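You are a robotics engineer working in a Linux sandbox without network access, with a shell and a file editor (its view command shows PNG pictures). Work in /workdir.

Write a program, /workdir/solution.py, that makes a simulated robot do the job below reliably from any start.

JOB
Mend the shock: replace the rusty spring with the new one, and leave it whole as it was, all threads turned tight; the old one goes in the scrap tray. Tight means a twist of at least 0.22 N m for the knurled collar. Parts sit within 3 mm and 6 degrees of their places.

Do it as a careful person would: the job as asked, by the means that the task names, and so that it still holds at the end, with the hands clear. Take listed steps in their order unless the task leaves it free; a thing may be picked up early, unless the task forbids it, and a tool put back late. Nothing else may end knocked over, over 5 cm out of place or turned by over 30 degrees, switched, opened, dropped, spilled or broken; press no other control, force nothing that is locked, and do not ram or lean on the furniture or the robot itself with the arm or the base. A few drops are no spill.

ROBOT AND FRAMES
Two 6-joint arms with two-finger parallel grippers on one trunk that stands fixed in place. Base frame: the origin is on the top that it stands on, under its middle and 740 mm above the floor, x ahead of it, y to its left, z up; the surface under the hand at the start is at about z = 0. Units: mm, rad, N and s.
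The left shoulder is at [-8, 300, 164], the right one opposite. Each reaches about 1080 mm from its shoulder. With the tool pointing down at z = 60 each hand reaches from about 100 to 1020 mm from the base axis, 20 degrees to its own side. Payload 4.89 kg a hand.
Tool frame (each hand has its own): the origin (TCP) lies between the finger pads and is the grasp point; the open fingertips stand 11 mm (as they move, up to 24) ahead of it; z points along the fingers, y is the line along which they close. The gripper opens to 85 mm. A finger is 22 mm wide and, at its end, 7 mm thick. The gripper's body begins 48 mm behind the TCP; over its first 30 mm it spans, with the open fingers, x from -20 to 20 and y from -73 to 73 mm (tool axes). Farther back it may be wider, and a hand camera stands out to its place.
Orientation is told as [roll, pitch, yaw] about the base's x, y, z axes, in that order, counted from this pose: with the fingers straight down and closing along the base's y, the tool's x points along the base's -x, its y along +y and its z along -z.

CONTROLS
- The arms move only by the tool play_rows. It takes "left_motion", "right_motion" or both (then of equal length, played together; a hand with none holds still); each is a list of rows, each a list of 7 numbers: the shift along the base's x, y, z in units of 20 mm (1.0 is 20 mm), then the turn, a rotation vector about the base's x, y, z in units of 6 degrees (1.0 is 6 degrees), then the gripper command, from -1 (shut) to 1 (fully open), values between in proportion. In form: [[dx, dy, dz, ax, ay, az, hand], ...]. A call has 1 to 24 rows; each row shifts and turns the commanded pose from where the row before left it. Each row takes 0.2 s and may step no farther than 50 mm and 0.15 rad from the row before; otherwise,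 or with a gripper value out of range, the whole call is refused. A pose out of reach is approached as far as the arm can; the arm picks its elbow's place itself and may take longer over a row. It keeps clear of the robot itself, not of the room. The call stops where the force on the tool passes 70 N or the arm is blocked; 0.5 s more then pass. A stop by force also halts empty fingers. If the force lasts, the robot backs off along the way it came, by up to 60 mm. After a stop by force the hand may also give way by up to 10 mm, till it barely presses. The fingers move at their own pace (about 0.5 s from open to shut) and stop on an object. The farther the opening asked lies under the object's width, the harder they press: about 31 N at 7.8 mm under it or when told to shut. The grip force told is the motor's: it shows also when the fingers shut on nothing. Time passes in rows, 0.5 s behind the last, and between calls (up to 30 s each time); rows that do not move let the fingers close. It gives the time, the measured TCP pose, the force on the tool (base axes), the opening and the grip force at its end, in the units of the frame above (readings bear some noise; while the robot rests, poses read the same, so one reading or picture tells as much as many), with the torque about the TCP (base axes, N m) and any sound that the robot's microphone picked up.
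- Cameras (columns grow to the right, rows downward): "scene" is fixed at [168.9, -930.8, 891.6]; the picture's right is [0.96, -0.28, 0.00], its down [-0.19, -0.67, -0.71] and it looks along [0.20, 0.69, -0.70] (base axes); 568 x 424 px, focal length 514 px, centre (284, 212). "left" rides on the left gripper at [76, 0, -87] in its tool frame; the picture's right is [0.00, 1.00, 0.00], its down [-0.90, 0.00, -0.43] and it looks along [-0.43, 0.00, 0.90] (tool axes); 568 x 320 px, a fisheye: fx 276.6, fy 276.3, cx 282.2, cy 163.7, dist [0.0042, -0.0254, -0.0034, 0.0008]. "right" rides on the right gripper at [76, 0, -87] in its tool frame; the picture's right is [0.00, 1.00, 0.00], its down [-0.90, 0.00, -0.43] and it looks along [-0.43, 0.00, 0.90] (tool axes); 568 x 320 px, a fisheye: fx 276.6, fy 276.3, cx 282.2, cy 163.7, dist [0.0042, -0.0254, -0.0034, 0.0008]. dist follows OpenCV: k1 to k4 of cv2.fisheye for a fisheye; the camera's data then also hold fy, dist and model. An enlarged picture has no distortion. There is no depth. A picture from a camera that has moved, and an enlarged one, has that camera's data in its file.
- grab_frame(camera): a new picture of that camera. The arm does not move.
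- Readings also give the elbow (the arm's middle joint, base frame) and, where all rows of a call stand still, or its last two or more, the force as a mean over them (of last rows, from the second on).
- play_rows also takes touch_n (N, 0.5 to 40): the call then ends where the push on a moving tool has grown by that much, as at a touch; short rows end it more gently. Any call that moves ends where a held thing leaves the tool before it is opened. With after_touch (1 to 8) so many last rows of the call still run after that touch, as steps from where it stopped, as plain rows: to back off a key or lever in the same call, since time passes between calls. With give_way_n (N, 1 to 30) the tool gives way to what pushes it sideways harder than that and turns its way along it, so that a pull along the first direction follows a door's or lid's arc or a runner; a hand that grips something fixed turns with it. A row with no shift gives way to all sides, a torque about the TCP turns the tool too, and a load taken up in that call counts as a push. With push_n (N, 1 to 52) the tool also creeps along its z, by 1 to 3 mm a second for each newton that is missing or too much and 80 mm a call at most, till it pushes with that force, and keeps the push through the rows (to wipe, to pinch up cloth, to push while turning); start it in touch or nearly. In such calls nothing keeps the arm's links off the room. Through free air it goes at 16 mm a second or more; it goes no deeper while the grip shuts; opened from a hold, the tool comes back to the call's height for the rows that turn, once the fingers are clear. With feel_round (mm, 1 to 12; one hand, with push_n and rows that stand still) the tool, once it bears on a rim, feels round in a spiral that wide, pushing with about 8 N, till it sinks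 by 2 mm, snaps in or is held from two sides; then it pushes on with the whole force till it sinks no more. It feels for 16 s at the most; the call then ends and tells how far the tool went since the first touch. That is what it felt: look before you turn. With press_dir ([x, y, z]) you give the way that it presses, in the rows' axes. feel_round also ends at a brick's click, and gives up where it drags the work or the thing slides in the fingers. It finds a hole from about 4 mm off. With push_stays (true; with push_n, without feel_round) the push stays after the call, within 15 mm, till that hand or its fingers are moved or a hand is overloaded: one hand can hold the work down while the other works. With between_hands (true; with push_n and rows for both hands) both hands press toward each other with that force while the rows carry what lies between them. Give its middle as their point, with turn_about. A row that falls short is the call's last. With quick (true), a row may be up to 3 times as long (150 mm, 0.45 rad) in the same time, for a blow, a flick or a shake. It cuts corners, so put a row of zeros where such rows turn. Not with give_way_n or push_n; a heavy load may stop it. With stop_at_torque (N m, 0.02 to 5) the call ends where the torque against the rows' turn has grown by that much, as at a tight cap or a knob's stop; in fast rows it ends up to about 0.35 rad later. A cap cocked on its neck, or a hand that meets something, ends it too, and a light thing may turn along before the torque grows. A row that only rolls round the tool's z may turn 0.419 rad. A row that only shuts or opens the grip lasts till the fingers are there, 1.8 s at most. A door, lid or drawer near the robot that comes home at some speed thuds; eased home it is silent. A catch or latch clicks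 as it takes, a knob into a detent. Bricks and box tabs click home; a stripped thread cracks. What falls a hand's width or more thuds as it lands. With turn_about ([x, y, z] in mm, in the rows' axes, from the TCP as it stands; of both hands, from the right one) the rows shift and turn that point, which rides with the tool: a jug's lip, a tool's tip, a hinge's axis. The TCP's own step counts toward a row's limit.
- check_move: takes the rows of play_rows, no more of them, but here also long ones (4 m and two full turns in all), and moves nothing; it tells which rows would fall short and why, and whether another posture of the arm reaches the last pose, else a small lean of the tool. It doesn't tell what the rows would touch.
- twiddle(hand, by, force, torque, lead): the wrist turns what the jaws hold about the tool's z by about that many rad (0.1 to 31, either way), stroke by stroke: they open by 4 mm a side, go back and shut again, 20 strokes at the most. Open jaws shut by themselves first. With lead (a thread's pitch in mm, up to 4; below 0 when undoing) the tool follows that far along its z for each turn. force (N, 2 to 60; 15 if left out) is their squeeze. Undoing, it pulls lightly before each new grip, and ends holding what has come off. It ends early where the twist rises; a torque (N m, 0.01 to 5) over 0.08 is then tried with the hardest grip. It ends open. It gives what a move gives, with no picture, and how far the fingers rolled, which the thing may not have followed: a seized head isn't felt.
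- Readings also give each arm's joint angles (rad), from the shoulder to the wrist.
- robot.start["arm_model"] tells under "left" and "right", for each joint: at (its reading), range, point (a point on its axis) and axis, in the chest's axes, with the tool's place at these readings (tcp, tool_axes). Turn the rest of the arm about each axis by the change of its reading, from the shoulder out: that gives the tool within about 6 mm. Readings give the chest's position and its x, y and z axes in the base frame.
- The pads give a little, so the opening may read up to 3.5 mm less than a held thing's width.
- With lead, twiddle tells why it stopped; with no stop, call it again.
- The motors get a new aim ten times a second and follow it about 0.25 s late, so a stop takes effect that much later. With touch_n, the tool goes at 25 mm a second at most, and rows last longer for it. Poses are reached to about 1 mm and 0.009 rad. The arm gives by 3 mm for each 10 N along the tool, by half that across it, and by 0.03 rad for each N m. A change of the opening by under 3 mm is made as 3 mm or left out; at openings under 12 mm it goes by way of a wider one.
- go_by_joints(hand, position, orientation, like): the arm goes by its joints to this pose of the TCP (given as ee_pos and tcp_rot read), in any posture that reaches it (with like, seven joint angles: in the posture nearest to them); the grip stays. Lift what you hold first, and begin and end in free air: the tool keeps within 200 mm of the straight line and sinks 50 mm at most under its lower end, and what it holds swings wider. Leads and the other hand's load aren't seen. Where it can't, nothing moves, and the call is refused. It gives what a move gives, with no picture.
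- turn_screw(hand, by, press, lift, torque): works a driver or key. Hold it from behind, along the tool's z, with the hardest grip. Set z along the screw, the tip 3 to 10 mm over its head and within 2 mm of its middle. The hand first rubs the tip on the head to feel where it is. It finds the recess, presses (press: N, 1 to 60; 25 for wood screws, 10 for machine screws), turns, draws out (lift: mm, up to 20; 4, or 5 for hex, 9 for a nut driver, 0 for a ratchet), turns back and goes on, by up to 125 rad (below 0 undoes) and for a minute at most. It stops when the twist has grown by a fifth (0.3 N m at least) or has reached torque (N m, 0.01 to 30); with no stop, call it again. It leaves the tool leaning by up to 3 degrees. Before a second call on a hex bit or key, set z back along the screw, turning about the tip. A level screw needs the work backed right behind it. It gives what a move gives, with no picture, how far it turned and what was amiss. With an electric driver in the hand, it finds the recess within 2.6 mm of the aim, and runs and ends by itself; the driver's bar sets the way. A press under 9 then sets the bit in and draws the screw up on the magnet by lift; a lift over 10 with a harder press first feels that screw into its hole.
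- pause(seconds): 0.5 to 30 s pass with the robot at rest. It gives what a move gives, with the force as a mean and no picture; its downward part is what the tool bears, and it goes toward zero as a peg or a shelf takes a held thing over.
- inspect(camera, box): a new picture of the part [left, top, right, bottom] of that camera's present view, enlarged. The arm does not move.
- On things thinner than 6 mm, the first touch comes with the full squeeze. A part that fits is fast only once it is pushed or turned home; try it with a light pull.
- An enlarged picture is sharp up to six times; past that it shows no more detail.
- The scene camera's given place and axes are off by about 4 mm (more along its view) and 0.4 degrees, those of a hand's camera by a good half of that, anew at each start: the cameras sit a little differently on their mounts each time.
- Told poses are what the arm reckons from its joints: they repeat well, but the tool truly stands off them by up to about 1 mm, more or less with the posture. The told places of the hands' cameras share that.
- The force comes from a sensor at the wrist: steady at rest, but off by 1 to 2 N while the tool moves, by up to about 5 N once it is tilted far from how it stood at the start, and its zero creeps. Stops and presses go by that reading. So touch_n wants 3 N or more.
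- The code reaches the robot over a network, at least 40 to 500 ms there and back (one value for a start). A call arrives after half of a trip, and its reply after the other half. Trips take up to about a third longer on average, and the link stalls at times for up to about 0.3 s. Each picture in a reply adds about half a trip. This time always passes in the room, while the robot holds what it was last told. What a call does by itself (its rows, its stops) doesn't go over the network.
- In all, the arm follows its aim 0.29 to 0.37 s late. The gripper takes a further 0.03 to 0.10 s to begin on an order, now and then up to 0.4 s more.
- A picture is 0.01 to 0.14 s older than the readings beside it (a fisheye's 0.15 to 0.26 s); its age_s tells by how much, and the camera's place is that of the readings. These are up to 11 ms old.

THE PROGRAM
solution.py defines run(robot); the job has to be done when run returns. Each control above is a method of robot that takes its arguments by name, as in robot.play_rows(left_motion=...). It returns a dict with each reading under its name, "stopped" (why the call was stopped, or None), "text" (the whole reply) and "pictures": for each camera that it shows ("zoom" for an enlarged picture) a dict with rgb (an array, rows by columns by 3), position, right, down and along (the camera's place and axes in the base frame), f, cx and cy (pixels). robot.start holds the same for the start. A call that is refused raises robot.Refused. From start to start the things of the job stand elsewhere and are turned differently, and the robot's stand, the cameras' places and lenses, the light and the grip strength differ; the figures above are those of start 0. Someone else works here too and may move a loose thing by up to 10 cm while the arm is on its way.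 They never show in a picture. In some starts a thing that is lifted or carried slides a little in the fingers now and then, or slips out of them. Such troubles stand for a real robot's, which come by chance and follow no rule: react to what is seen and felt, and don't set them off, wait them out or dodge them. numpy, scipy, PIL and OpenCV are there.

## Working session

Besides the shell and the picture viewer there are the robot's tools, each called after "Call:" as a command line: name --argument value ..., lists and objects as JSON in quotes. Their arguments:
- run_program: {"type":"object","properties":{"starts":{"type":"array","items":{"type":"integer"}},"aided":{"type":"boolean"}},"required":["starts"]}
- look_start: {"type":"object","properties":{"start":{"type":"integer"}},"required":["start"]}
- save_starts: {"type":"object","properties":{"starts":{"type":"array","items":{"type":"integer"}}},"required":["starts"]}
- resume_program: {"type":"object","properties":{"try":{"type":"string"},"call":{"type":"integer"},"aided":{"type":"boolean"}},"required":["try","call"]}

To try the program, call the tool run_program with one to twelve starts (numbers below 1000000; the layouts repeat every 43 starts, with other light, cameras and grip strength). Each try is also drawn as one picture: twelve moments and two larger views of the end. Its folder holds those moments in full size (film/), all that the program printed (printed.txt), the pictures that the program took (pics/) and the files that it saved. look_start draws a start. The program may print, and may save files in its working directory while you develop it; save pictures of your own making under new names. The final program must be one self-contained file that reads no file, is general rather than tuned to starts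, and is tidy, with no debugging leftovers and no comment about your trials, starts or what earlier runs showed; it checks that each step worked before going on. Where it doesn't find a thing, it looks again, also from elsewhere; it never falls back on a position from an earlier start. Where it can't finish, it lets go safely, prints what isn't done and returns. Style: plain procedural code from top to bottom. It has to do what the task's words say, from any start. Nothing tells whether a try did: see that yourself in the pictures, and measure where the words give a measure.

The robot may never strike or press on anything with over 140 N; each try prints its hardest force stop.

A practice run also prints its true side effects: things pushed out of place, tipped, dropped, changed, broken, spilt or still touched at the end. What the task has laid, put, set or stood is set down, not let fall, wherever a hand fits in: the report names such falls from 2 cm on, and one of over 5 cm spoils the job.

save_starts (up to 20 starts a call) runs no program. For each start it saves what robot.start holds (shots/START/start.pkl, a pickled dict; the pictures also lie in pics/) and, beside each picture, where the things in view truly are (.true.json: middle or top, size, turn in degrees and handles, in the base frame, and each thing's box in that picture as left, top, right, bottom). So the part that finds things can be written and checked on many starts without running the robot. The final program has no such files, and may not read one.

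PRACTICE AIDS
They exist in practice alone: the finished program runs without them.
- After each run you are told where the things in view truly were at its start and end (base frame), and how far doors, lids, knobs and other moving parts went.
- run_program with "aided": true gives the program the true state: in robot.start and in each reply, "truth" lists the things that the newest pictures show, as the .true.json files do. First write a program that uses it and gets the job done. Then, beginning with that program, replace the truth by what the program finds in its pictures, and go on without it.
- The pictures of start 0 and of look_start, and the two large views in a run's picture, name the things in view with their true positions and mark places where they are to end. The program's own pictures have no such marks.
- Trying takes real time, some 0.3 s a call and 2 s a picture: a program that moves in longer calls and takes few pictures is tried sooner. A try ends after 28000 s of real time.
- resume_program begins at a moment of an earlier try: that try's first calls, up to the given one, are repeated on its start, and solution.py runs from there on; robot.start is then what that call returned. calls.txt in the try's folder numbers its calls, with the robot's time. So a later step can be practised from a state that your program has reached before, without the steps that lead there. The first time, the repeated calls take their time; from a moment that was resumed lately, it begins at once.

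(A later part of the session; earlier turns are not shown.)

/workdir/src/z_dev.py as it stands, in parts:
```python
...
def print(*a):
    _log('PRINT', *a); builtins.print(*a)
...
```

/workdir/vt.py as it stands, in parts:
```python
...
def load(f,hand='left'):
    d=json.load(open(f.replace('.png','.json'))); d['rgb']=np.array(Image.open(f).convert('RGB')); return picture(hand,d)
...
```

```bash
cd /workdir && cat src/d_steps.py
```

```text
# ---------------------------------------------------------------- taking, holding and setting down

def reach_down(hand, place, turn, opening, depth):
    """Bring the open fingers down round a thing, feeling for a touch over the last stretch."""
    above = place + depth * Z
    if apart(aim(hand), place) > 25 or aim(hand)[2] > above[2] + 100:
        state['opening'][hand] = opening
    travel(hand, above + 25 * Z, turn)
    if abs(jaw_gap(hand) - opening) > 3:
        jaws(hand, opening)
    settle(hand, above, turn)
    if go(hand, place, step=2.0, touch_n=5) and tcp(hand)[2] > place[2] + 2:
        raise Trouble('the fingers met something on their way down')
    settle(hand, at_height(place, max(place[2], aim(hand)[2])), turn)


def grip(hand, name):
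    """Shut the jaws. True if they stopped at the part's width."""
    jaws(hand, 0)
    return abs(jaw_gap(hand) - PARTS[name]['width']) < 3.5


def take_hold(hand, name, pose):
    """Note that the hand now holds the part, which had this pose."""
    turn = tool_axes(hand)
    state['held'][hand], state['lies'][name] = name, None
    state['in hand'] = ((pose[0] - tcp(hand)) @ turn * [1, 0, 1], turn.T @ pose[1])


def check_hold(hand):
    """See how the part sits in the fingers now; it may have slid or swung."""
    name = state['held'][hand]
    shape, (offset, attitude) = PARTS[name]['shape'], state['in hand']
    turn = tool_axes(hand)
    across, between, along = turn.T
    place = tcp(hand) + turn @ offset
    pic = close_view(hand, tcp(hand) + turn @ (offset * [1, 1, 0.7 if shape == 'spring' else 1]),
                     {'bush': 26, 'spring': 48}.get(shape, 38))
    spins = [between] + [turn @ attitude[:, 2]] * (shape == 'spring')
    best = refine(pic, shape, place, turn @ attitude, [across, between, along], spins, 2.0)
    if best[2] < 0.7:
        pivot = tcp(hand) + 16 * along
        poses = [(pivot + rotation(a * between) @ (place - pivot), rotation(a * between) @ turn @ attitude)
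                 for a in np.radians(np.arange(-30, 31, 6))]
        for _, place, guess in search(pic, shape, poses, lattice(across, along, 12, 1.5), 1.5)[:4]:
            fit = refine(pic, shape, place, guess, [across, between, along], spins, 2.0)
            if fit[2] > best[2] + 0.05:
                best = fit
    if best[2] < 0.35:
        raise Trouble(f'the {name} is not seen in the fingers')
    state['in hand'] = ((best[0] - tcp(hand)) @ turn * [1, 0, 1], turn.T @ best[1])


def carrying_pose(middle, axis, turn):
    """The tool pose near turn that puts the held part's middle here, with its axis along the given one."""
    offset, attitude = state['in hand']
    now = turn @ attitude[:, 2]
    lean = np.arcsin(np.cross(now * np.sign(now @ axis), axis) @ turn[:, 1])
    if abs(lean) > 0.025:
        turn = rotation(lean * turn[:, 1]) @ turn
    return middle - turn @ offset, turn


def release(hand, name, rise=45):
    """Open the jaws, note where the part is left, and rise."""
    offset, attitude = state['in hand']
    state['lies'][name] = (tcp(hand) + tool_axes(hand) @ offset, tool_axes(hand) @ attitude)
    state['last seen'][name] = state['lies'][name][0]
    let_go(hand, PARTS[name]['opening'])
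    go(hand, aim(hand) + rise * Z, step=20)


def lower_onto_bench(hand, name, place, turn):
    """Lower the held part until it bears, then let go. Place is about where the TCP is when it does."""
    travel(hand, place + 22 * Z, turn)
    if not (go(hand, place + 5 * Z, step=2.0, touch_n=4) or go(hand, place - 12 * Z, step=1.0, touch_n=4)):
        raise Trouble(f'the {name} met no support')
    release(hand, name)


def set_down(hand, spot, floor=0.0):
    """Set the held part down with its middle over the spot, the way up that it is held."""
    name = state['held'][hand]
    part, (_, attitude) = PARTS[name], state['in hand']
    lying = abs(attitude[2, 2]) < 0.7
    middle = at_height(spot, floor + (24.4 if lying and part['shape'] == 'spring' else part['on_bench']))
    poses = [carrying_pose(middle, turn[:, 0] if lying else Z, turn) for _, turn in all_round(middle)]
    lower_onto_bench(hand, name, *clearest(hand, name, poses, part['opening']))


def turn_over(hand, name, pose):
    """Stand a lying spring up, or lay a standing bush down, by a quarter turn of the pitched hand."""
    part, (middle, attitude) = PARTS[name], pose
    if part['shape'] == 'spring':
        first, last = np.pi / 4, -np.pi / 4
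        poses = [(at_height(middle + 24 * way, 31), facing(bearing(way), first))
                 for way in (attitude[:, 2], -attitude[:, 2])]
    else:
        first, last = 0.96, 0.96 - np.pi / 2
        poses = [(at_height(middle + 14 * level(yaw), 25.5), facing(yaw, first)) for yaw in np.arange(12) * np.pi / 6]
    poses = [p for p in poses if reachable(hand, p[0], p[1])] or poses
    place, turn = clearest(hand, name, poses, part['opening'])
    reach_down(hand, place, turn, part['opening'], 30)
    if not grip(hand, name):
        raise Trouble(f'the fingers missed the {name}')
    take_hold(hand, name, pose)
    spot = free_spot(hand, name)
    turn = facing(middle_yaw(hand, spot) + SIDE[hand] * 1.0, last)
    height = part['on_bench']
    lower_onto_bench(hand, name, at_height(spot, height) - turn @ state['in hand'][0], turn)


def reachable(hand, place, turn):
    return True


def pick_up(name, may_lie=False):
    """Find the part and take it from above. Gives the hand that holds it."""
    part = PARTS[name]
    for _ in range(3):
        middle, attitude = pose = find(name)
        hand = choose_hand(middle)
        lying = abs(attitude[2, 2]) < 0.7
        if lying == (part['shape'] == 'bush') or may_lie:
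            break
        turn_over(hand, name, pose)
    else:
        raise Trouble(f'the {name} could not be turned the right way up')
    place = middle + part['ahead'] * Z
    if lying:
        axis = unit(attitude[:, 2] * [1, 1, 0])
        place = place - 5.5 * axis if part['shape'] == 'bush' else middle + 6 * Z
        poses = [(place, facing(bearing(way))) for way in (axis, -axis)]
    else:
        poses = all_round(place)
    place, turn = clearest(hand, name, poses, part['opening'])
    reach_down(hand, place, turn, part['opening'], 22 if part['shape'] == 'bush' else 16)
    if not grip(hand, name):
        raise Trouble(f'the fingers missed the {name}')
    take_hold(hand, name, pose)
    if not on_shock(middle):
        go(hand, aim(hand) + 20 * Z, step=10)
    return hand


def over_shock(hand):
    return apart(tcp(hand), state['shock'][hand]) < 12


def draw_off(hand):
    """Draw the held ring or spring straight up off the shock."""
    go(hand, aim(hand) + 12 * Z, step=4)
    go(hand, at_height(aim(hand), 330 if PARTS[state['held'][hand]]['shape'] == 'spring' else 255), step=15)


def make_safe():
    """After a step has failed: set down what a hand holds, open the jaws and take the hands up."""
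    for hand in sorted(state['at work']):
        for _ in range(3):
            try:
                name = state['held'][hand]
                if name:
                    if over_shock(hand):
                        draw_off(hand)
                    set_down(hand, free_spot(hand, name))
                elif jaw_gap(hand) > 8 and state['opening'][hand] == 0:
                    jaws(hand, min(jaw_gap(hand) + 16, 85))
                go(hand, at_height(aim(hand), max(aim(hand)[2], 255)), step=20)
                break
            except Trouble as trouble:
                print(f'While making safe: {trouble}.')


# ---------------------------------------------------------------- taking the shock apart

def bush_way(side):
    """The direction from the eye out along the bush on this side."""
    return side * level(state['shock yaw'] + np.pi / 2)


def still_fitted(name):
    return name not in state['lies']


def pull_bush(name, side):
    if not still_fitted(name):
        find(name)
        return
    hand, out = take_turn('left'), bush_way(side)
    middle = state['shock'][hand] + 13.9 * out
    place = middle + 5.8 * out + BUSH['ahead'] * Z
    turn = max((facing(bearing(way)) for way in (-out, out)),
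               key=lambda t: abs(wrap(yaw_of(t) - middle_yaw(hand, place))) < 2.85)
    reach_down(hand, place, turn, BUSH['opening'], 24)
    if not grip(hand, name):
        raise Trouble(f'the fingers missed the {name}')
    take_hold(hand, name, (middle, rotation(bearing(-out) * Z) @ rotation(np.pi / 2 * Y)))
    go(hand, place + 20 * out, step=3)
    go(hand, at_height(aim(hand), 255))
    check_hold(hand)
    set_down(hand, free_spot(hand, name))


def wind_back(hand, height, way):
    """With open jaws, turn the wrist to where a stroke starts, centred on the collar at this height."""
    place = at_height(state['shock'][hand], height + PARTS['collar']['ahead'])
    turn = facing(middle_yaw(hand, place) - 2.7 * way)
    if not over_shock(hand) or aim(hand)[2] > place[2] + 10:
        reach_down(hand, place, turn, PARTS['collar']['opening'], 14)
    else:
        jaws(hand, PARTS['collar']['opening'])
        spin(hand, wrist_yaw(hand, place, turn) - wrist_yaw(hand, *state['aim'][hand]))
        settle(hand, place, turn)
    if not grip(hand, 'collar'):
        raise Trouble('the fingers missed the collar')


def comes_away(hand):
    """Try a light pull on what the jaws hold. If it stays, the hand goes back."""
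    place, before = aim(hand), tcp(hand)[2]
    go(hand, place + 4 * Z, step=2)
    if tcp(hand)[2] > before + 2.2:
        return True
    go(hand, place)
    return False


def unscrew_collar():
    if not still_fitted('collar'):
        lay_aside('collar')
        return
    hand = take_turn('left')
    for _ in range(14):
        wind_back(hand, state['collar height'], 1)
        spin(hand, 5.4, 5.4 * THREAD_LEAD)
        state['collar height'] = min(state['collar height'] + 5.4 * THREAD_LEAD, 175.2)
        if state['collar height'] > 173 and comes_away(hand):
            take_hold(hand, 'collar', (tcp(hand) - PARTS['collar']['ahead'] * Z, np.eye(3)))
            draw_off(hand)
            check_hold(hand)
            set_down(hand, free_spot(hand, 'collar'))
            return
    raise Trouble('the collar does not come off')


def lift_from_seat(name):
    """Take the washer or the spring from its seat on the shock. Gives the hand that holds it."""
    hand, part = take_turn('left'), PARTS[name]
    pose = look_on_shock(hand, name)
    if pose is None:
        raise Trouble(f'the {name} is not seen on the shock')
    state['was'][part['shape']] = pose
    middle = at_height(state['shock'][hand], part['on_shock'])
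    reach_down(hand, middle + part['ahead'] * Z, facing(state['shock yaw']), part['opening'], 16)
    if not grip(hand, name):
        raise Trouble(f'the fingers missed the {name}')
    take_hold(hand, name, (middle, rotation(bearing(pose[1][:, 0]) * Z)))
    return hand


def lay_aside(name):
    """Get a ring off the shock and onto the bench, unless it lies there already."""
    if not still_fitted(name) and not on_shock(find(name)[0]):
        return
    hand = lift_from_seat(name) if still_fitted(name) else pick_up(name)
    draw_off(hand)
    check_hold(hand)
    set_down(hand, free_spot(hand, name))


def scrap_old_spring():
    name = 'rusty spring'
    hand = lift_from_seat(name) if still_fitted(name) else pick_up(name, may_lie=True)
    if over_shock(hand):
        draw_off(hand)
    if apart(state['tray'], state['foot'][hand]) > 800:
        set_down(hand, free_spot(hand, name))
        hand = pick_up(name, may_lie=True)
    for _ in range(4):
        travel(hand, at_height(state['tray'], 330), facing(0))
        tray = tray_in([wide_view(hand)])
        if tray is None:
            raise Trouble('the scrap tray is not where it was')
        moved, state['tray'] = apart(tray, state['tray']), tray
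        if moved < 25:
            break
    check_hold(hand)
    set_down(hand, state['tray'], floor=4)
    if apart(find(name)[0], state['tray']) > 45:
        raise Trouble('the rusty spring is not in the tray')


# ---------------------------------------------------------------- putting the shock together

def slide_on(hand, name, turn, height):
    """Lower the held ring or spring over the shock's body until its middle rests at this height."""
    part, shock = PARTS[name], state['shock'][hand]
    if not over_shock(hand):
        travel(hand, *carrying_pose(at_height(shock, 214 + part['on_bench']), Z, turn))
        check_hold(hand)
        place, turn = carrying_pose(at_height(shock, 214 + part['on_bench']), Z, turn)
        if turn[2, 2] > -0.99 or not -7 < state['in hand'][0][2] - part['ahead'] < 7:
            raise Trouble(f'the {name} has shifted too far in the fingers')
        settle(hand, place, turn)
    seat = height - (state['aim'][hand][1] @ state['in hand'][0])[2]
    for _ in range(8):
        free = force(hand)
        touched = aim(hand)[2] > seat + 6 and go(hand, at_height(aim(hand), seat + 5), step=3.0, touch_n=5)
        if not (touched or go(hand, at_height(aim(hand), seat - 5), step=1.0, touch_n=4)):
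            raise Trouble(f'the {name} met no seat')
        if tcp(hand)[2] < seat + 2.2:
            return
        go(hand, aim(hand) - 2 * Z, rest=2)
        go(hand, aim(hand) + 4 * Z + 0.8 * unit((force(hand) - free) * [1, 1, 0]))
    raise Trouble(f'the {name} catches on its way down')


def fit_loose_part(name):
    """Put the new spring or the washer on the shock; the spring is turned as the old one was."""
    part = PARTS[name]
    hand = pick_up(name)
    shock, yaw = state['shock'][hand], state['shock yaw']
    if part['shape'] == 'spring' and not over_shock(hand):
        yaw = bearing(state['was']['spring'][1][:, 0]) - bearing(DOWN @ state['in hand'][1][:, 0])
    yaw = middle_yaw(hand, shock) + np.clip(wrap(yaw - middle_yaw(hand, shock)), -2.95, 2.95)
    slide_on(hand, name, facing(yaw), part['on_shock'])
    release(hand, name)
    pose = look_on_shock(hand, name, -2.0)
    if pose is None or abs(pose[0][2] - part['on_shock']) > 6:
        raise Trouble(f'the {name} is not seen on its seat')


def screw_on_collar():
    part = PARTS['collar']
    start = part['on_shock'] + THREAD_ANGLE * THREAD_LEAD
    if state['collar turned'] is None:
        hand = pick_up('collar')
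        turn = facing(middle_yaw(hand, state['shock'][hand]) + 2.7)
        slide_on(hand, 'collar', turn, start)
        go(hand, aim(hand) - 1.2 * Z)
        angle = wrist_yaw(hand, *state['aim'][hand]) - middle_yaw(hand, aim(hand)) + 2.7
        spin(hand, -angle, -angle * THREAD_LEAD, rate=0.3, stop_at_torque=0.25)
        if comes_away(hand):
            raise Trouble('the collar did not catch the thread')
        state['held'][hand] = None
        state['collar turned'] = angle
    hand = next(iter(state['at work']))
    while state['collar turned'] < THREAD_ANGLE + 12:
        left = THREAD_ANGLE - state['collar turned']
        wind_back(hand, part['on_shock'] + max(left, 0) * THREAD_LEAD + 0.3, -1)
        angle = min(5.4, left - 1.5) if left > 3.5 else 5.4
        before = wrist_yaw(hand, *state['aim'][hand])
        stopped = spin(hand, -angle, -min(angle, max(left, 0)) * THREAD_LEAD, rate=0.4 if left > 3.5 else 0.1,
                       stop_at_torque=0.2)
        state['collar turned'] += before - wrist_yaw(hand, *state['aim'][hand])
        if stopped and state['collar turned'] > THREAD_ANGLE - 4:
            break
    for torque in (TIGHT_TORQUE, TIGHT_TORQUE, 0.8 * TIGHT_TORQUE):
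        jaws(hand, part['opening'])
        place = at_height(state['shock'][hand], part['on_shock'] + part['ahead'] + 0.3)
        turn = facing(middle_yaw(hand, place) + 1.0)
        spin(hand, wrist_yaw(hand, place, turn) - wrist_yaw(hand, *state['aim'][hand]))
        settle(hand, place, turn)
        reply = command('twiddle', hand=hand, by=2.0, force=30, torque=torque, lead=1.5)
        state['aim'][hand], state['opening'][hand] = (tcp(hand), tool_axes(hand)), jaw_gap(hand)
        if 'rose to the torque asked' in reply['text']:
            settle(hand, at_height(place, 255), facing(yaw_of(tool_axes(hand))))
            pose = look_on_shock(hand, 'collar', -2.0)
            if pose is None or abs(pose[0][2] - part['on_shock']) > 1.8:
                raise Trouble('the collar is not seen down on the washer')
            return
    raise Trouble('the collar does not come tight')


def push_bush_in(name, side):
    hand, out = pick_up(name), bush_way(side)
    home = state['shock'][hand] + 13.9 * out
    turn = facing(bearing(out * np.sign(state['in hand'][1][0, 2])))
    travel(hand, carrying_pose(home + 14 * out, out, turn)[0] + 45 * Z, turn)
    check_hold(hand)
    place, turn = carrying_pose(home, out, turn)
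    if turn[2, 2] > -0.97 or not -8 < state['in hand'][0][2] - BUSH['ahead'] < 5:
        raise Trouble(f'the {name} has shifted too far in the fingers')
    go(hand, place + 14 * out + 45 * Z, turn)
    go(hand, place + 14 * out, step=15)
    across = np.cross(Z, out)
    for a, b in ((0, 0), (0, 1.5), (0, -1.5), (1.5, 0), (-1.5, 0), (0, 3), (0, -3)):
        target = place + a * across + b * Z
        settle(hand, target + 9 * out, turn)
        go(hand, target - 4 * out, step=1.0, touch_n=11)
        if (tcp(hand) - target) @ out < 2.8:
            go(hand, aim(hand) - 3.5 * out, step=1.0)
            go(hand, aim(hand) + out * max((tcp(hand) - aim(hand)) @ out, 0))
            release(hand, name)
            del state['lies'][name]
            return
        go(hand, target + 9 * out, step=3)
    go(hand, place + 14 * out, step=3)
    raise Trouble(f'the {name} does not go into the eye')


def squeeze_bushes_home():
    """Pinch both bushes end to end; their width together tells whether they are home."""
    hand = take_turn('left')
    place = state['shock'][hand] + 14 * Z
    yaw = min((state['shock yaw'], state['shock yaw'] + np.pi), key=lambda y: abs(wrap(y - middle_yaw(hand, place))))
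    reach_down(hand, place, facing(yaw), 64, 22)
    jaws(hand, 0)
    if jaw_gap(hand) > BUSHES_WIDTH + 0.4:
        for side in (1, -1, 0):
            go(hand, place + 3 * bush_way(side), step=1.5)
    width = jaw_gap(hand)
    jaws(hand, 64)
    popped = 'pop' in state['reply']['text']
    go(hand, at_height(place, 255), step=20)
    if popped or abs(width - BUSHES_WIDTH) > 0.7:
        raise Trouble(f'the bushes are not home: they measure {width:.1f} mm end to end')


# ---------------------------------------------------------------- the job

def begin(robot):
    start = state['reply'] = robot.start
    chest, chest_axes = np.array(start['chest position']), np.array(start['chest axes'])
    state.update({'robot': robot, 'aim': {}, 'opening': {}, 'held': {}, 'foot': {}, 'mount': {}, 'lens': {},
                  'shock': {}, 'lies': {}, 'last seen': {}, 'was': {}, 'at work': set(SIDE),
                  'collar height': PARTS['collar']['on_shock'], 'collar turned': None})
    for hand in SIDE:
        state['aim'][hand] = (tcp(hand), tool_axes(hand))
        state['opening'][hand], state['held'][hand], state['mount'][hand] = 85, None, np.zeros(3)
        state['foot'][hand] = chest + np.array(start['arm_model'][hand]['point'][0]) @ chest_axes
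        pic = picture(hand, start['pictures'][hand])
        state['lens'][hand] = dict(pic, eye=(pic['eye'] - tcp(hand)) @ tool_axes(hand), axes=pic['axes'] @ tool_axes(hand))


def find_new_spring():
    guesses = colour_guesses('new spring')
    state['last seen']['new spring'] = guesses[0] if guesses else np.zeros(3)
    state['lies']['new spring'] = (at_height(guesses[0], SPRING['on_bench']), np.eye(3)) if guesses else None
    find('new spring')


STEPS = [
    ('find the shock and the scrap tray', find_shock_and_tray, ()),
    ('find the new spring', find_new_spring, ()),
    ('pull out the first bush', pull_bush, ('first bush', 1)),
    ('pull out the second bush', pull_bush, ('second bush', -1)),
    ('unscrew the collar', unscrew_collar, ()),
    ('lift off the washer', lay_aside, ('washer',)),
    ('put the rusty spring in the scrap tray', scrap_old_spring, ()),
    ('fit the new spring', fit_loose_part, ('new spring',)),
    ('fit the washer', fit_loose_part, ('washer',)),
    ('screw the collar tight', screw_on_collar, ()),
    ('push in the first bush', push_bush_in, ('first bush', 1)),
    ('push in the second bush', push_bush_in, ('second bush', -1)),
    ('squeeze the bushes home', squeeze_bushes_home, ()),
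]


def attempt(title, step, arguments):
    for _ in range(5):
        try:
            step(*arguments)
            return True
        except Trouble as trouble:
            print(f'Trying to {title}: {trouble}.')
            make_safe()
    return False


def run(robot):
    begin(robot)
    for number, (title, step, arguments) in enumerate(STEPS):
        if not attempt(title, step, arguments):
            print('Not done: ' + '; '.join(entry[0] for entry in STEPS[number:]) + '.')
            break
    else:
        print('The shock is mended.')
    for hand in sorted(state['at work']):
        attempt('take the hands clear', stand_by, (hand,))
```

```bash
cd /workdir && cat src/z_dev.py; cat vt.py
```

```text
# ======================= development logging (not part of the final program)
import sys, pickle, time, traceback, builtins, copy
_LOG = open('log.txt', 'w')
def _log(*a):
    _LOG.write(' '.join(str(x) for x in a) + '\n'); _LOG.flush()
def print(*a):
    _log('PRINT', *a); builtins.print(*a)
def _r(v, n=1): return np.round(np.asarray(v, float), n).tolist()
_N = [0]; _TRUTH = [None]
class _Proxy:
    def __init__(s, robot): s._r = robot; s.start = robot.start; s.Refused = robot.Refused
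    def __getattr__(s, name):
        f = getattr(s._r, name)
        def g(**kw):
            r = f(**kw); _N[0] += 1
            if r.get('truth') and r.get('pictures'): _TRUTH[0] = r['truth']
            if name in ('inspect', 'grab_frame'):
                _log('  #%d' % _N[0], name, kw.get('camera'))
            else:
                h = kw.get('hand') or ('left' if 'left_motion' in kw else 'right')
                ex = ' | '.join(l for l in r['text'].split('\n') if not l.startswith(('t:', 'left_', 'right_', 'chest', 'right joints', 'left joints', 'stops so far')))
                ex = ex.replace('the force on the tool changed by as much as was asked; the commanded pose now lies on the row\'s line, as far along as the tool got', 'TOUCH')
                _log('  #%d' % _N[0], r['t'], h[0], r[h + '_ee_pos'], r[h + '_tcp_rot'], 'F', r[h + '_wrist_force'], 'Tz', r[h + '_wrist_torque'][2], 'w', r[h + '_grip_width'], r[h + '_finger_force'], ex[:300])
            return r
        return g
def _true(name):
    key = {'collar': 'knurled collar', 'washer': 'nylon washer', 'first bush': 'eye bush', 'second bush': 'eye bush', 'shock': 'knurled collar'}.get(name, name)
    return [(t['centre'], t['yaw'], t['tilt']) for t in (_TRUTH[0] or []) if t['name'] == key]
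def _pose(p, t): return '%s ax %s ph %d' % (_r(p), _r(t[:, 2], 3), np.degrees(bearing(t[:, 0])))
def _wrap(name, after):
    f = globals()[name]
    def g(*a, **k):
        t0 = time.process_time(); out = f(*a, **k)
        try: _log('*', name, after(out, *a, **k), 'cpu %.1f' % (time.process_time() - t0))
        except Exception: _log('*', name, 'logfail', traceback.format_exc())
        return out
    globals()[name] = g
_SH = []
_refine = refine
def refine(*a, **k):
    out = _refine(*a, **k); _SH.append(round(out[2], 2)); return out
def _sh():
    s = list(_SH)[-8:]; _SH.clear(); return s
_wrap('fit_shock', lambda o, *a: '%s %.2f %s' % (_pose(o[0], o[1]), o[2], _sh()))
_wrap('measure_shock', lambda o, h, *a: '%s %s shock %s yaw %.3f mount %s true %s' % (o, h, _r(state['shock'].get(h, [0]), 2), state.get('shock yaw', 9), _r(state['mount'][h], 2), _true('shock')))
_wrap('fit_resting', lambda o, pic, name, *a: '%s %s %.2f %s true %s' % (name, _pose(o[0], o[1]), o[2], _sh(), _true(name)))
_wrap('look_on_shock', lambda o, h, name, *a: '%s %s %s true %s' % (name, o and _pose(*o), _sh(), _true(name)))
_wrap('check_hold', lambda o, h: '%s inhand %s world %s %s true %s' % (state['held'][h], _pose(*state['in hand']), _r(tcp(h) + tool_axes(h) @ state['in hand'][0]), _sh(), _true(state['held'][h])))
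_wrap('tray_in', lambda o, v: '%s true %s' % (o is not None and _r(o), _true('scrap tray')))
_wrap('shock_guesses', lambda o: _r(o))
_wrap('colour_guesses', lambda o, n: '%s %s' % (n, _r(o)))
_wrap('free_spot', lambda o, h, n: '%s %s' % (n, _r(o)))
_close_view = close_view
def close_view(hand, target, half):
    pic = _close_view(hand, target, half)
    f = sys._getframe(1)
    loc = {k: v for k, v in f.f_locals.items() if isinstance(v, (str, int, float, np.ndarray))}
    rec = dict(caller=f.f_code.co_name, locals=loc, hand=hand, tcp=tcp(hand), axes=tool_axes(hand), truth=_TRUTH[0], gap=jaw_gap(hand),
               pic=dict(pic, rgb=cv2.imencode('.png', pic['rgb'].astype(np.uint8))[1]),
               state={k: copy.deepcopy(state.get(k)) for k in ('shock', 'shock yaw', 'in hand', 'held', 'lies', 'tray', 'foot', 'mount')})
    pickle.dump(rec, open('view_%04d.pkl' % _N[0], 'wb'))
    return pic
_go = go
def go(hand, place, turn=None, **k):
    if apart(aim(hand), place) > 30 and min(aim(hand)[2], place[2]) < 250: _log('!!! LOW MOVE', _r(aim(hand)), _r(place), ''.join(traceback.format_stack(limit=4)))
    return _go(hand, place, turn, **k)
_attempt = attempt
def attempt(title, step, arguments):
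    _log('STEP', title, 'call', _N[0])
    if DEV_SAVE:
        pickle.dump({k: v for k, v in state.items() if k not in ('robot', 'views', 'reply')}, open('state_%d.pkl' % _N[0], 'wb'))
    return _attempt(title, step, arguments)
_run = run
DEV_SAVE = False
def run(robot):
    try: _run(_Proxy(robot))
    except Exception:
        _log(traceback.format_exc()); raise
import pickle, glob, sys
exec(open('src/a_head.py').read()+open('src/b_vision.py').read()+open('src/c_find.py').read()+open('src/d_steps.py').read())
import json
from PIL import Image
state['mount']={'left':np.zeros(3),'right':np.zeros(3)}
def load(f,hand='left'):
    d=json.load(open(f.replace('.png','.json'))); d['rgb']=np.array(Image.open(f).convert('RGB')); return picture(hand,d)
def rec(f):
    r=pickle.load(open(f,'rb')); r['pic']['rgb']=cv2.imdecode(r['pic']['rgb'],1).astype(np.float32); r['file']=f; return r
def draw(pic,shape,place,turn,im=None,col=(0,255,0)):
    im=pic['rgb'].astype(np.uint8).copy() if im is None else im
    for u in outline(pic,shape,place,turn)[1]: cv2.circle(im,(int(u[0]*8),int(u[1]*8)),8,col,-1,cv2.LINE_AA,3)
    return im
def sheet(ims,out='/tmp/m.png',cols=4,w=400,labels=None):
    T=[]
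    for i,im in enumerate(ims):
        t=cv2.resize(np.ascontiguousarray(np.asarray(im).astype(np.uint8)[::-1,::-1]),(w,w),interpolation=cv2.INTER_AREA)
        if labels: cv2.putText(t,labels[i],(2,12),0,0.42,(0,255,0),1,cv2.LINE_AA)
        T.append(t)
    while len(T)%cols: T.append(np.zeros_like(T[0]))
    Image.fromarray(np.vstack([np.hstack(T[i:i+cols]) for i in range(0,len(T),cols)])).save(out)
```

```bash
cd /workdir && ls runs | tail -15; ls runs/019_start0 | head -30; grep -v '^  #' runs/019_start0/log.txt | cut -c1-200 | head -80
```

```text
016_start2
017_start2
018_start2
019_start0
019_start1
019_start11
019_start16
019_start21
019_start22
019_start26
019_start27
019_start37
019_start4
019_start6
019_start8
calls.txt
film
film.png
log.txt
pics
printed.txt
solution.py
view_0014.pkl
view_0017.pkl
view_0020.pkl
view_0023.pkl
view_0026.pkl
view_0030.pkl
view_0033.pkl
view_0036.pkl
view_0039.pkl
view_0042.pkl
view_0045.pkl
view_0054.pkl
view_0062.pkl
view_0065.pkl
view_0074.pkl
view_0132.pkl
view_0141.pkl
view_0152.pkl
view_0161.pkl
view_0173.pkl
view_0182.pkl
view_0186.pkl
view_0197.pkl
STEP find the shock and the scrap tray call 0
* tray_in [430.0, 128.0, 0.0] true [] cpu 0.0
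* shock_guesses [[348.0, -140.0, 0.0], [348.0, -200.0, 0.0]] cpu 0.2
* fit_shock [348.4, -150.0, 192.2] ax [0.0, 0.0, 1.0] ph 0 0.82 [0.82, 0.82, 0.82] cpu 0.3
* fit_shock [351.0, -148.3, 192.3] ax [0.0, 0.0, 1.0] ph 0 0.91 [0.91] cpu 0.1
* fit_shock [348.5, -149.3, 191.8] ax [0.0, 0.0, 1.0] ph 0 0.87 [0.87] cpu 0.1
* fit_shock [349.0, -152.0, 192.1] ax [0.0, 0.0, 1.0] ph 0 0.93 [0.93] cpu 0.1
* fit_shock [351.5, -151.4, 192.2] ax [0.0, 0.0, 1.0] ph 0 0.84 [0.84] cpu 0.1
* measure_shock True right shock [350.04, -150.23, 194.99] yaw -0.004 mount [-0.33, 2.98, -1.78] true [([350.0, -150.0, 166.0], -90.0, 0)] cpu 0.8
* fit_shock [349.6, -151.0, 193.6] ax [0.0, 0.0, 1.0] ph 0 0.86 [0.86] cpu 0.1
* fit_shock [350.2, -150.8, 193.5] ax [0.0, 0.0, 1.0] ph 0 0.91 [0.91] cpu 0.1
* fit_shock [349.7, -150.1, 193.6] ax [0.0, 0.0, 1.0] ph 0 0.93 [0.93] cpu 0.1
* fit_shock [349.5, -150.8, 193.7] ax [0.0, 0.0, 1.0] ph 0 0.92 [0.92] cpu 0.1
* fit_shock [349.7, -151.2, 193.8] ax [0.0, 0.0, 1.0] ph 0 0.92 [0.92] cpu 0.1
* measure_shock True left shock [349.78, -150.74, 195.0] yaw -0.001 mount [0.03, 0.97, -1.03] true [([350.0, -150.0, 166.0], -90.0, 0)] cpu 0.6
STEP find the new spring call 42
* colour_guesses new spring [[252.0, -208.0, 0.0], [248.0, -268.0, 0.0], [256.0, -148.0, 0.0], [632.0, -428.0, 0.0]] cpu 0.2
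* fit_resting new spring [249.6, -208.7, 47.5] ax [0.0, 0.0, 1.0] ph -102 0.86 [0.82, 0.84, 0.86] true [([249.0, -208.0, 48.0], 82.0, 0)] cpu 0.4
STEP pull out the first bush call 45
* check_hold first bush inhand [-6.2, -0.0, 18.2] ax [-1.0, -0.003, 0.012] ph -18 world [349.5, -117.1, 236.0] [0.9] true [([349.0, -119.0, 237.0], 27.0, 90), ([350.0, -161.0, 195.0], 90.0, 90)] cpu 0
* free_spot first bush [276.0, -20.0, 0.0] cpu 0.0
PRINT Trying to pull out the first bush: the first bush slipped out of the fingers.
* fit_resting first bush [295.8, -106.7, 9.8] ax [-0.972, -0.022, -0.236] ph 0 0.24 [0.1, 0.09, 0.07, 0.07, 0.09, 0.13, 0.07, 0.11] true [([221.0, 38.0, 10.0], 45.0, 90), ([350.0, -161.0, 195.0], 90.0
* fit_resting first bush [217.4, 36.6, 9.3] ax [0.743, -0.669, 0.0] ph -41 0.68 [0.26, 0.29, 0.29, 0.3, 0.32, 0.34, 0.26, 0.27] true [([221.0, 38.0, 10.0], 45.0, 90), ([350.0, -161.0, 195.0], 90.0, 90
* fit_resting first bush [316.5, -161.2, 8.4] ax [0.958, 0.015, 0.285] ph 5 0.63 [0.34, 0.36, 0.27, 0.27, 0.39, 0.4, 0.42, 0.45] true [([221.0, 38.0, 10.0], 45.0, 90), ([350.0, -161.0, 195.0], 90.0, 9
* fit_resting first bush [417.1, 44.2, 9.3] ax [-0.303, 0.953, 0.0] ph 107 0.28 [0.28, 0.49, 0.22, 0.22, 0.23, 0.25, 0.26, 0.34] true [([221.0, 38.0, 10.0], 45.0, 90), ([350.0, -161.0, 195.0], 90.0, 9
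* fit_resting first bush [218.7, 38.7, 9.3] ax [0.719, -0.695, 0.0] ph -44 0.89 [0.43, 0.43, 0.27, 0.27, 0.52, 0.62, 0.31, 0.45] true [([221.0, 38.0, 10.0], 45.0, 90), ([350.0, -161.0, 195.0], 90.0, 9
STEP pull out the second bush call 65
* check_hold second bush inhand [-6.6, 0.0, 18.4] ax [-1.0, 0.004, -0.019] ph 168 world [349.9, -184.1, 236.8] [0.97] true [([221.0, 38.0, 10.0], 45.0, 90), ([350.0, -181.0, 238.0], 121.0, 90)] cpu 0.
* free_spot second bush [316.0, -4.0, 0.0] cpu 0.0
STEP unscrew the collar call 80
* check_hold collar inhand [0.0, 0.0, 18.6] ax [0.009, -0.002, -1.0] ph -76 world [349.9, -150.6, 236.9] [0.93] true [([350.0, -150.0, 237.0], -163.0, 0)] cpu 0.0
* free_spot collar [460.0, -48.0, 0.0] cpu 0.0
STEP lift off the washer call 138
* look_on_shock washer [349.4, -151.0, 154.9] ax [-0.226, -0.005, 0.974] ph 0 [0.84] true [([350.0, -150.0, 156.0], -90.0, 0)] cpu 0.1
* check_hold washer inhand [0.3, -0.0, 19.0] ax [0.013, 0.005, -1.0] ph -179 world [349.4, -150.4, 235.8] [0.8] true [([349.0, -150.0, 236.0], -91.0, 0)] cpu 0.0
* free_spot washer [232.0, -56.0, 0.0] cpu 0.0
STEP put the rusty spring in the scrap tray call 158
* look_on_shock rusty spring [348.1, -151.5, 108.4] ax [0.02, 0.01, 1.0] ph -121 [0.59, 0.61, 0.61] true [([350.0, -150.0, 104.0], -90.0, 0)] cpu 0.4
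* tray_in [432.0, 130.0, 0.0] true [([430.0, 130.0, 18.0], -90.0, 0)] cpu 0.0
* check_hold rusty spring inhand [0.7, -0.0, 53.9] ax [0.019, -0.0, -1.0] ph -61 world [428.2, 127.4, 275.7] [0.47, 0.48, 0.48, 0.41, 0.48] true [([429.0, 127.0, 272.0], -90.0, 0)] cpu 0.4
* fit_resting rusty spring [432.0, 128.5, 48.0] ax [0.004, 0.002, 1.0] ph -1 0.66 [0.48, 0.61, 0.21, 0.23, 0.22, 0.23, 0.28, 0.27] true [([432.0, 129.0, 52.0], -105.0, 0)] cpu 1.4
STEP fit the new spring call 182
* fit_resting new spring [249.6, -209.0, 47.5] ax [0.0, 0.0, 1.0] ph -102 0.85 [0.84, 0.83, 0.85] true [([249.0, -208.0, 48.0], 82.0, 0)] cpu 0.3
* check_hold new spring inhand [0.8, -0.0, 57.2] ax [-0.006, 0.002, -1.0] ph -94 world [349.3, -150.8, 262.3] [0.89] true [([350.0, -151.0, 262.0], 63.0, 0)] cpu 0.1
* look_on_shock new spring [348.0, -150.7, 105.2] ax [0.016, 0.004, 1.0] ph -86 [0.84, 0.8, 0.79] true [([349.0, -150.0, 104.0], 64.0, 0)] cpu 0.3
STEP fit the washer call 208
* fit_resting washer [232.1, -57.8, 4.3] ax [0.0, 0.0, 1.0] ph 0 0.97 [0.97] true [([232.0, -57.0, 5.0], -151.0, 0)] cpu 0.0
* check_hold washer inhand [1.2, -0.0, 19.8] ax [0.017, 0.003, -1.0] ph 120 world [349.6, -151.5, 218.0] [0.87] true [([349.0, -151.0, 219.0], -91.0, 0)] cpu 0.1
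* look_on_shock washer [349.6, -151.3, 155.0] ax [-0.223, -0.008, 0.975] ph 0 [0.86] true [([350.0, -151.0, 156.0], -91.0, 0)] cpu 0.1
STEP screw the collar tight call 234
* fit_resting collar [460.8, -50.4, 5.7] ax [0.0, 0.0, 1.0] ph 0 0.95 [0.95] true [([461.0, -50.0, 6.0], 63.0, 0)] cpu 0.1
* check_hold collar inhand [0.9, 0.0, 17.7] ax [0.003, -0.002, -1.0] ph 150 world [350.4, -151.8, 220.5] [0.93] true [([350.0, -151.0, 221.0], -160.0, 0)] cpu 0.0
* look_on_shock collar [349.8, -150.9, 166.3] ax [-0.007, -0.035, 0.999] ph 0 [0.93] true [([350.0, -150.0, 166.0], -171.0, 0)] cpu 0.1
STEP push in the first bush call 300
* fit_resting first bush [219.0, 38.4, 9.3] ax [0.713, -0.702, 0.0] ph -44 0.87 [0.49, 0.62, 0.4, 0.59, 0.28, 0.25, 0.47, 0.59] true [([221.0, 38.0, 10.0], 45.0, 90), ([318.0, -8.0, 10.0], 60.0, 90)] 
* check_hold first bush inhand [-6.2, -0.0, 17.1] ax [-1.0, 0.004, 0.023] ph 4 world [350.7, -124.2, 239.2] [0.89] true [([350.0, -126.0, 240.0], 0.0, 90), ([318.0, -8.0, 10.0], 60.0, 90)] cpu 0.0
STEP push in the second bush call 322
* fit_resting second bush [315.5, -7.4, 9.3] ax [0.872, -0.489, 0.0] ph -29 0.87 [0.26, 0.29, 0.33, 0.68, 0.35, 0.4, 0.31, 0.37] true [([350.0, -138.0, 195.0], 2.0, 90), ([318.0, -8.0, 10.0], 60.0, 90
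* check_hold second bush inhand [-4.7, 0.0, 17.7] ax [-1.0, 0.004, -0.011] ph -169 world [350.1, -178.8, 239.2] [0.91] true [([350.0, -138.0, 195.0], 2.0, 90), ([350.0, -176.0, 240.0], -179.0, 90)] cp
STEP squeeze the bushes home call 354
PRINT The shock is mended.
STEP take the hands clear call 363
```

View /workdir/start0/pics/000_scene.png

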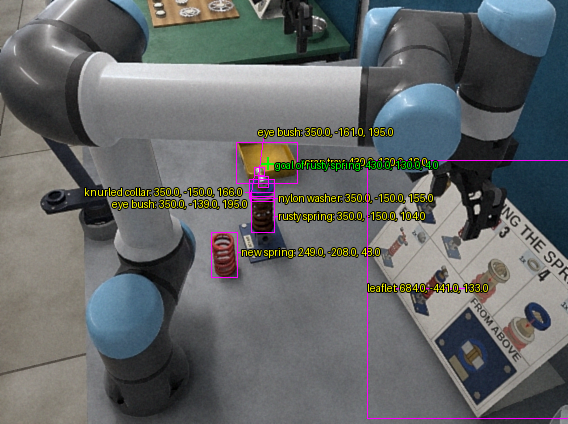

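```bash
cd /workdir && python3 -c "
import pickle,glob,numpy as np
L=[];R=[]
for f in glob.glob('shots/*/start.pkl'):
    s=pickle.load(open(f,'rb')); L.append(s['left_ee_pos']+s['left_tcp_rot']); R.append(s['right_ee_pos']+s['right_tcp_rot'])
print(np.min(L,0),np.max(L,0)); print(np.min(R,0),np.max(R,0))
print(s['arm_model']['left']['range'])
"; for s in 0 4 11 16; do echo == $s; sed -n '/STEP screw the collar/,/STEP push in the first/p' runs/019_start$s/log.txt | grep -n 'torque\|twist' | cut -c1-330; done
```

```text
[ 3.509e+02  7.000e-01  3.668e+02 -2.000e-03 -2.000e-03 -4.000e-03] [5.801e+02 5.411e+02 4.762e+02 0.000e+00 4.000e-03 3.000e-03]
[ 3.767e+02 -4.980e+02  3.460e+02 -2.000e-03 -2.000e-03 -2.000e-03] [5.804e+02 6.480e+01 4.751e+02 2.000e-03 4.000e-03 2.000e-03]
[[-2.96706, 2.96706], [-1.65806, 1.95477], [0.0, 0.0], [0.03491, 2.86234], [-1.15192, 4.76475], [-2.96706, 2.96706], [-3.05433, 3.05433]]
== 0
62:  #293 502.8 l [349.8, -150.3, 184.3] [-0.004, 0.0, 0.571] F [-0.5, 0.6, 1.6] Tz -0.14 w 50.7 29.6 stopped in row 15 (left hand): the torque grew by the amount asked; the commanded pose is now the measured one
66:  #297 518.9 l [349.5, -150.2, 184.0] [0.005, -0.001, -0.08] F [0.3, 0.5, -0.5] Tz 0.0 w 74.8 0.1 fingers rolled: 0.14 | strokes: 2 | stopped: the twist at the wrist rose to the torque asked for
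== 4
60:  #354 613.0 l [350.1, -49.7, 184.1] [-0.002, -0.003, 0.911] F [-1.6, 1.7, 1.9] Tz -0.21 w 50.8 31.0 stopped in row 13 (left hand): the torque grew by the amount asked; the commanded pose is now the measured one
64:  #358 629.7 l [350.1, -50.1, 184.8] [0.0, -0.003, -0.131] F [0.2, 0.0, -0.4] Tz -0.01 w 74.8 0.0 fingers rolled: 0.122 | strokes: 2 | stopped: the twist at the wrist rose to the torque asked for
== 11
66:  #290 496.2 l [350.2, 149.9, 183.3] [0.002, -0.002, 1.293] F [-4.5, 2.0, 4.6] Tz -0.22 w 50.7 43.9 stopped in row 12 (left hand): the torque grew by the amount asked; the commanded pose is now the measured one
72:  #296 515.2 l [350.3, 150.0, 184.0] [0.005, 0.003, 0.299] F [-0.2, 0.1, 0.3] Tz -0.01 w 74.4 0.0 fingers rolled: 0.14 | strokes: 2 | stopped: the twist at the wrist rose to the torque asked for
== 16
63:  #287 563.1 l [349.1, -150.4, 183.7] [0.003, 0.0, 0.574] F [0.0, -0.6, 0.8] Tz -0.16 w 50.8 24.5 stopped in row 15 (left hand): the torque grew by the amount asked; the commanded pose is now the measured one
67:  #291 581.8 l [350.4, -149.9, 183.8] [0.002, 0.0, -0.545] F [0.2, -0.6, 0.9] Tz 0.0 w 75.2 0.0 fingers rolled: 0.611 | strokes: 2 | stopped: the twist at the wrist rose to the torque asked for
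```

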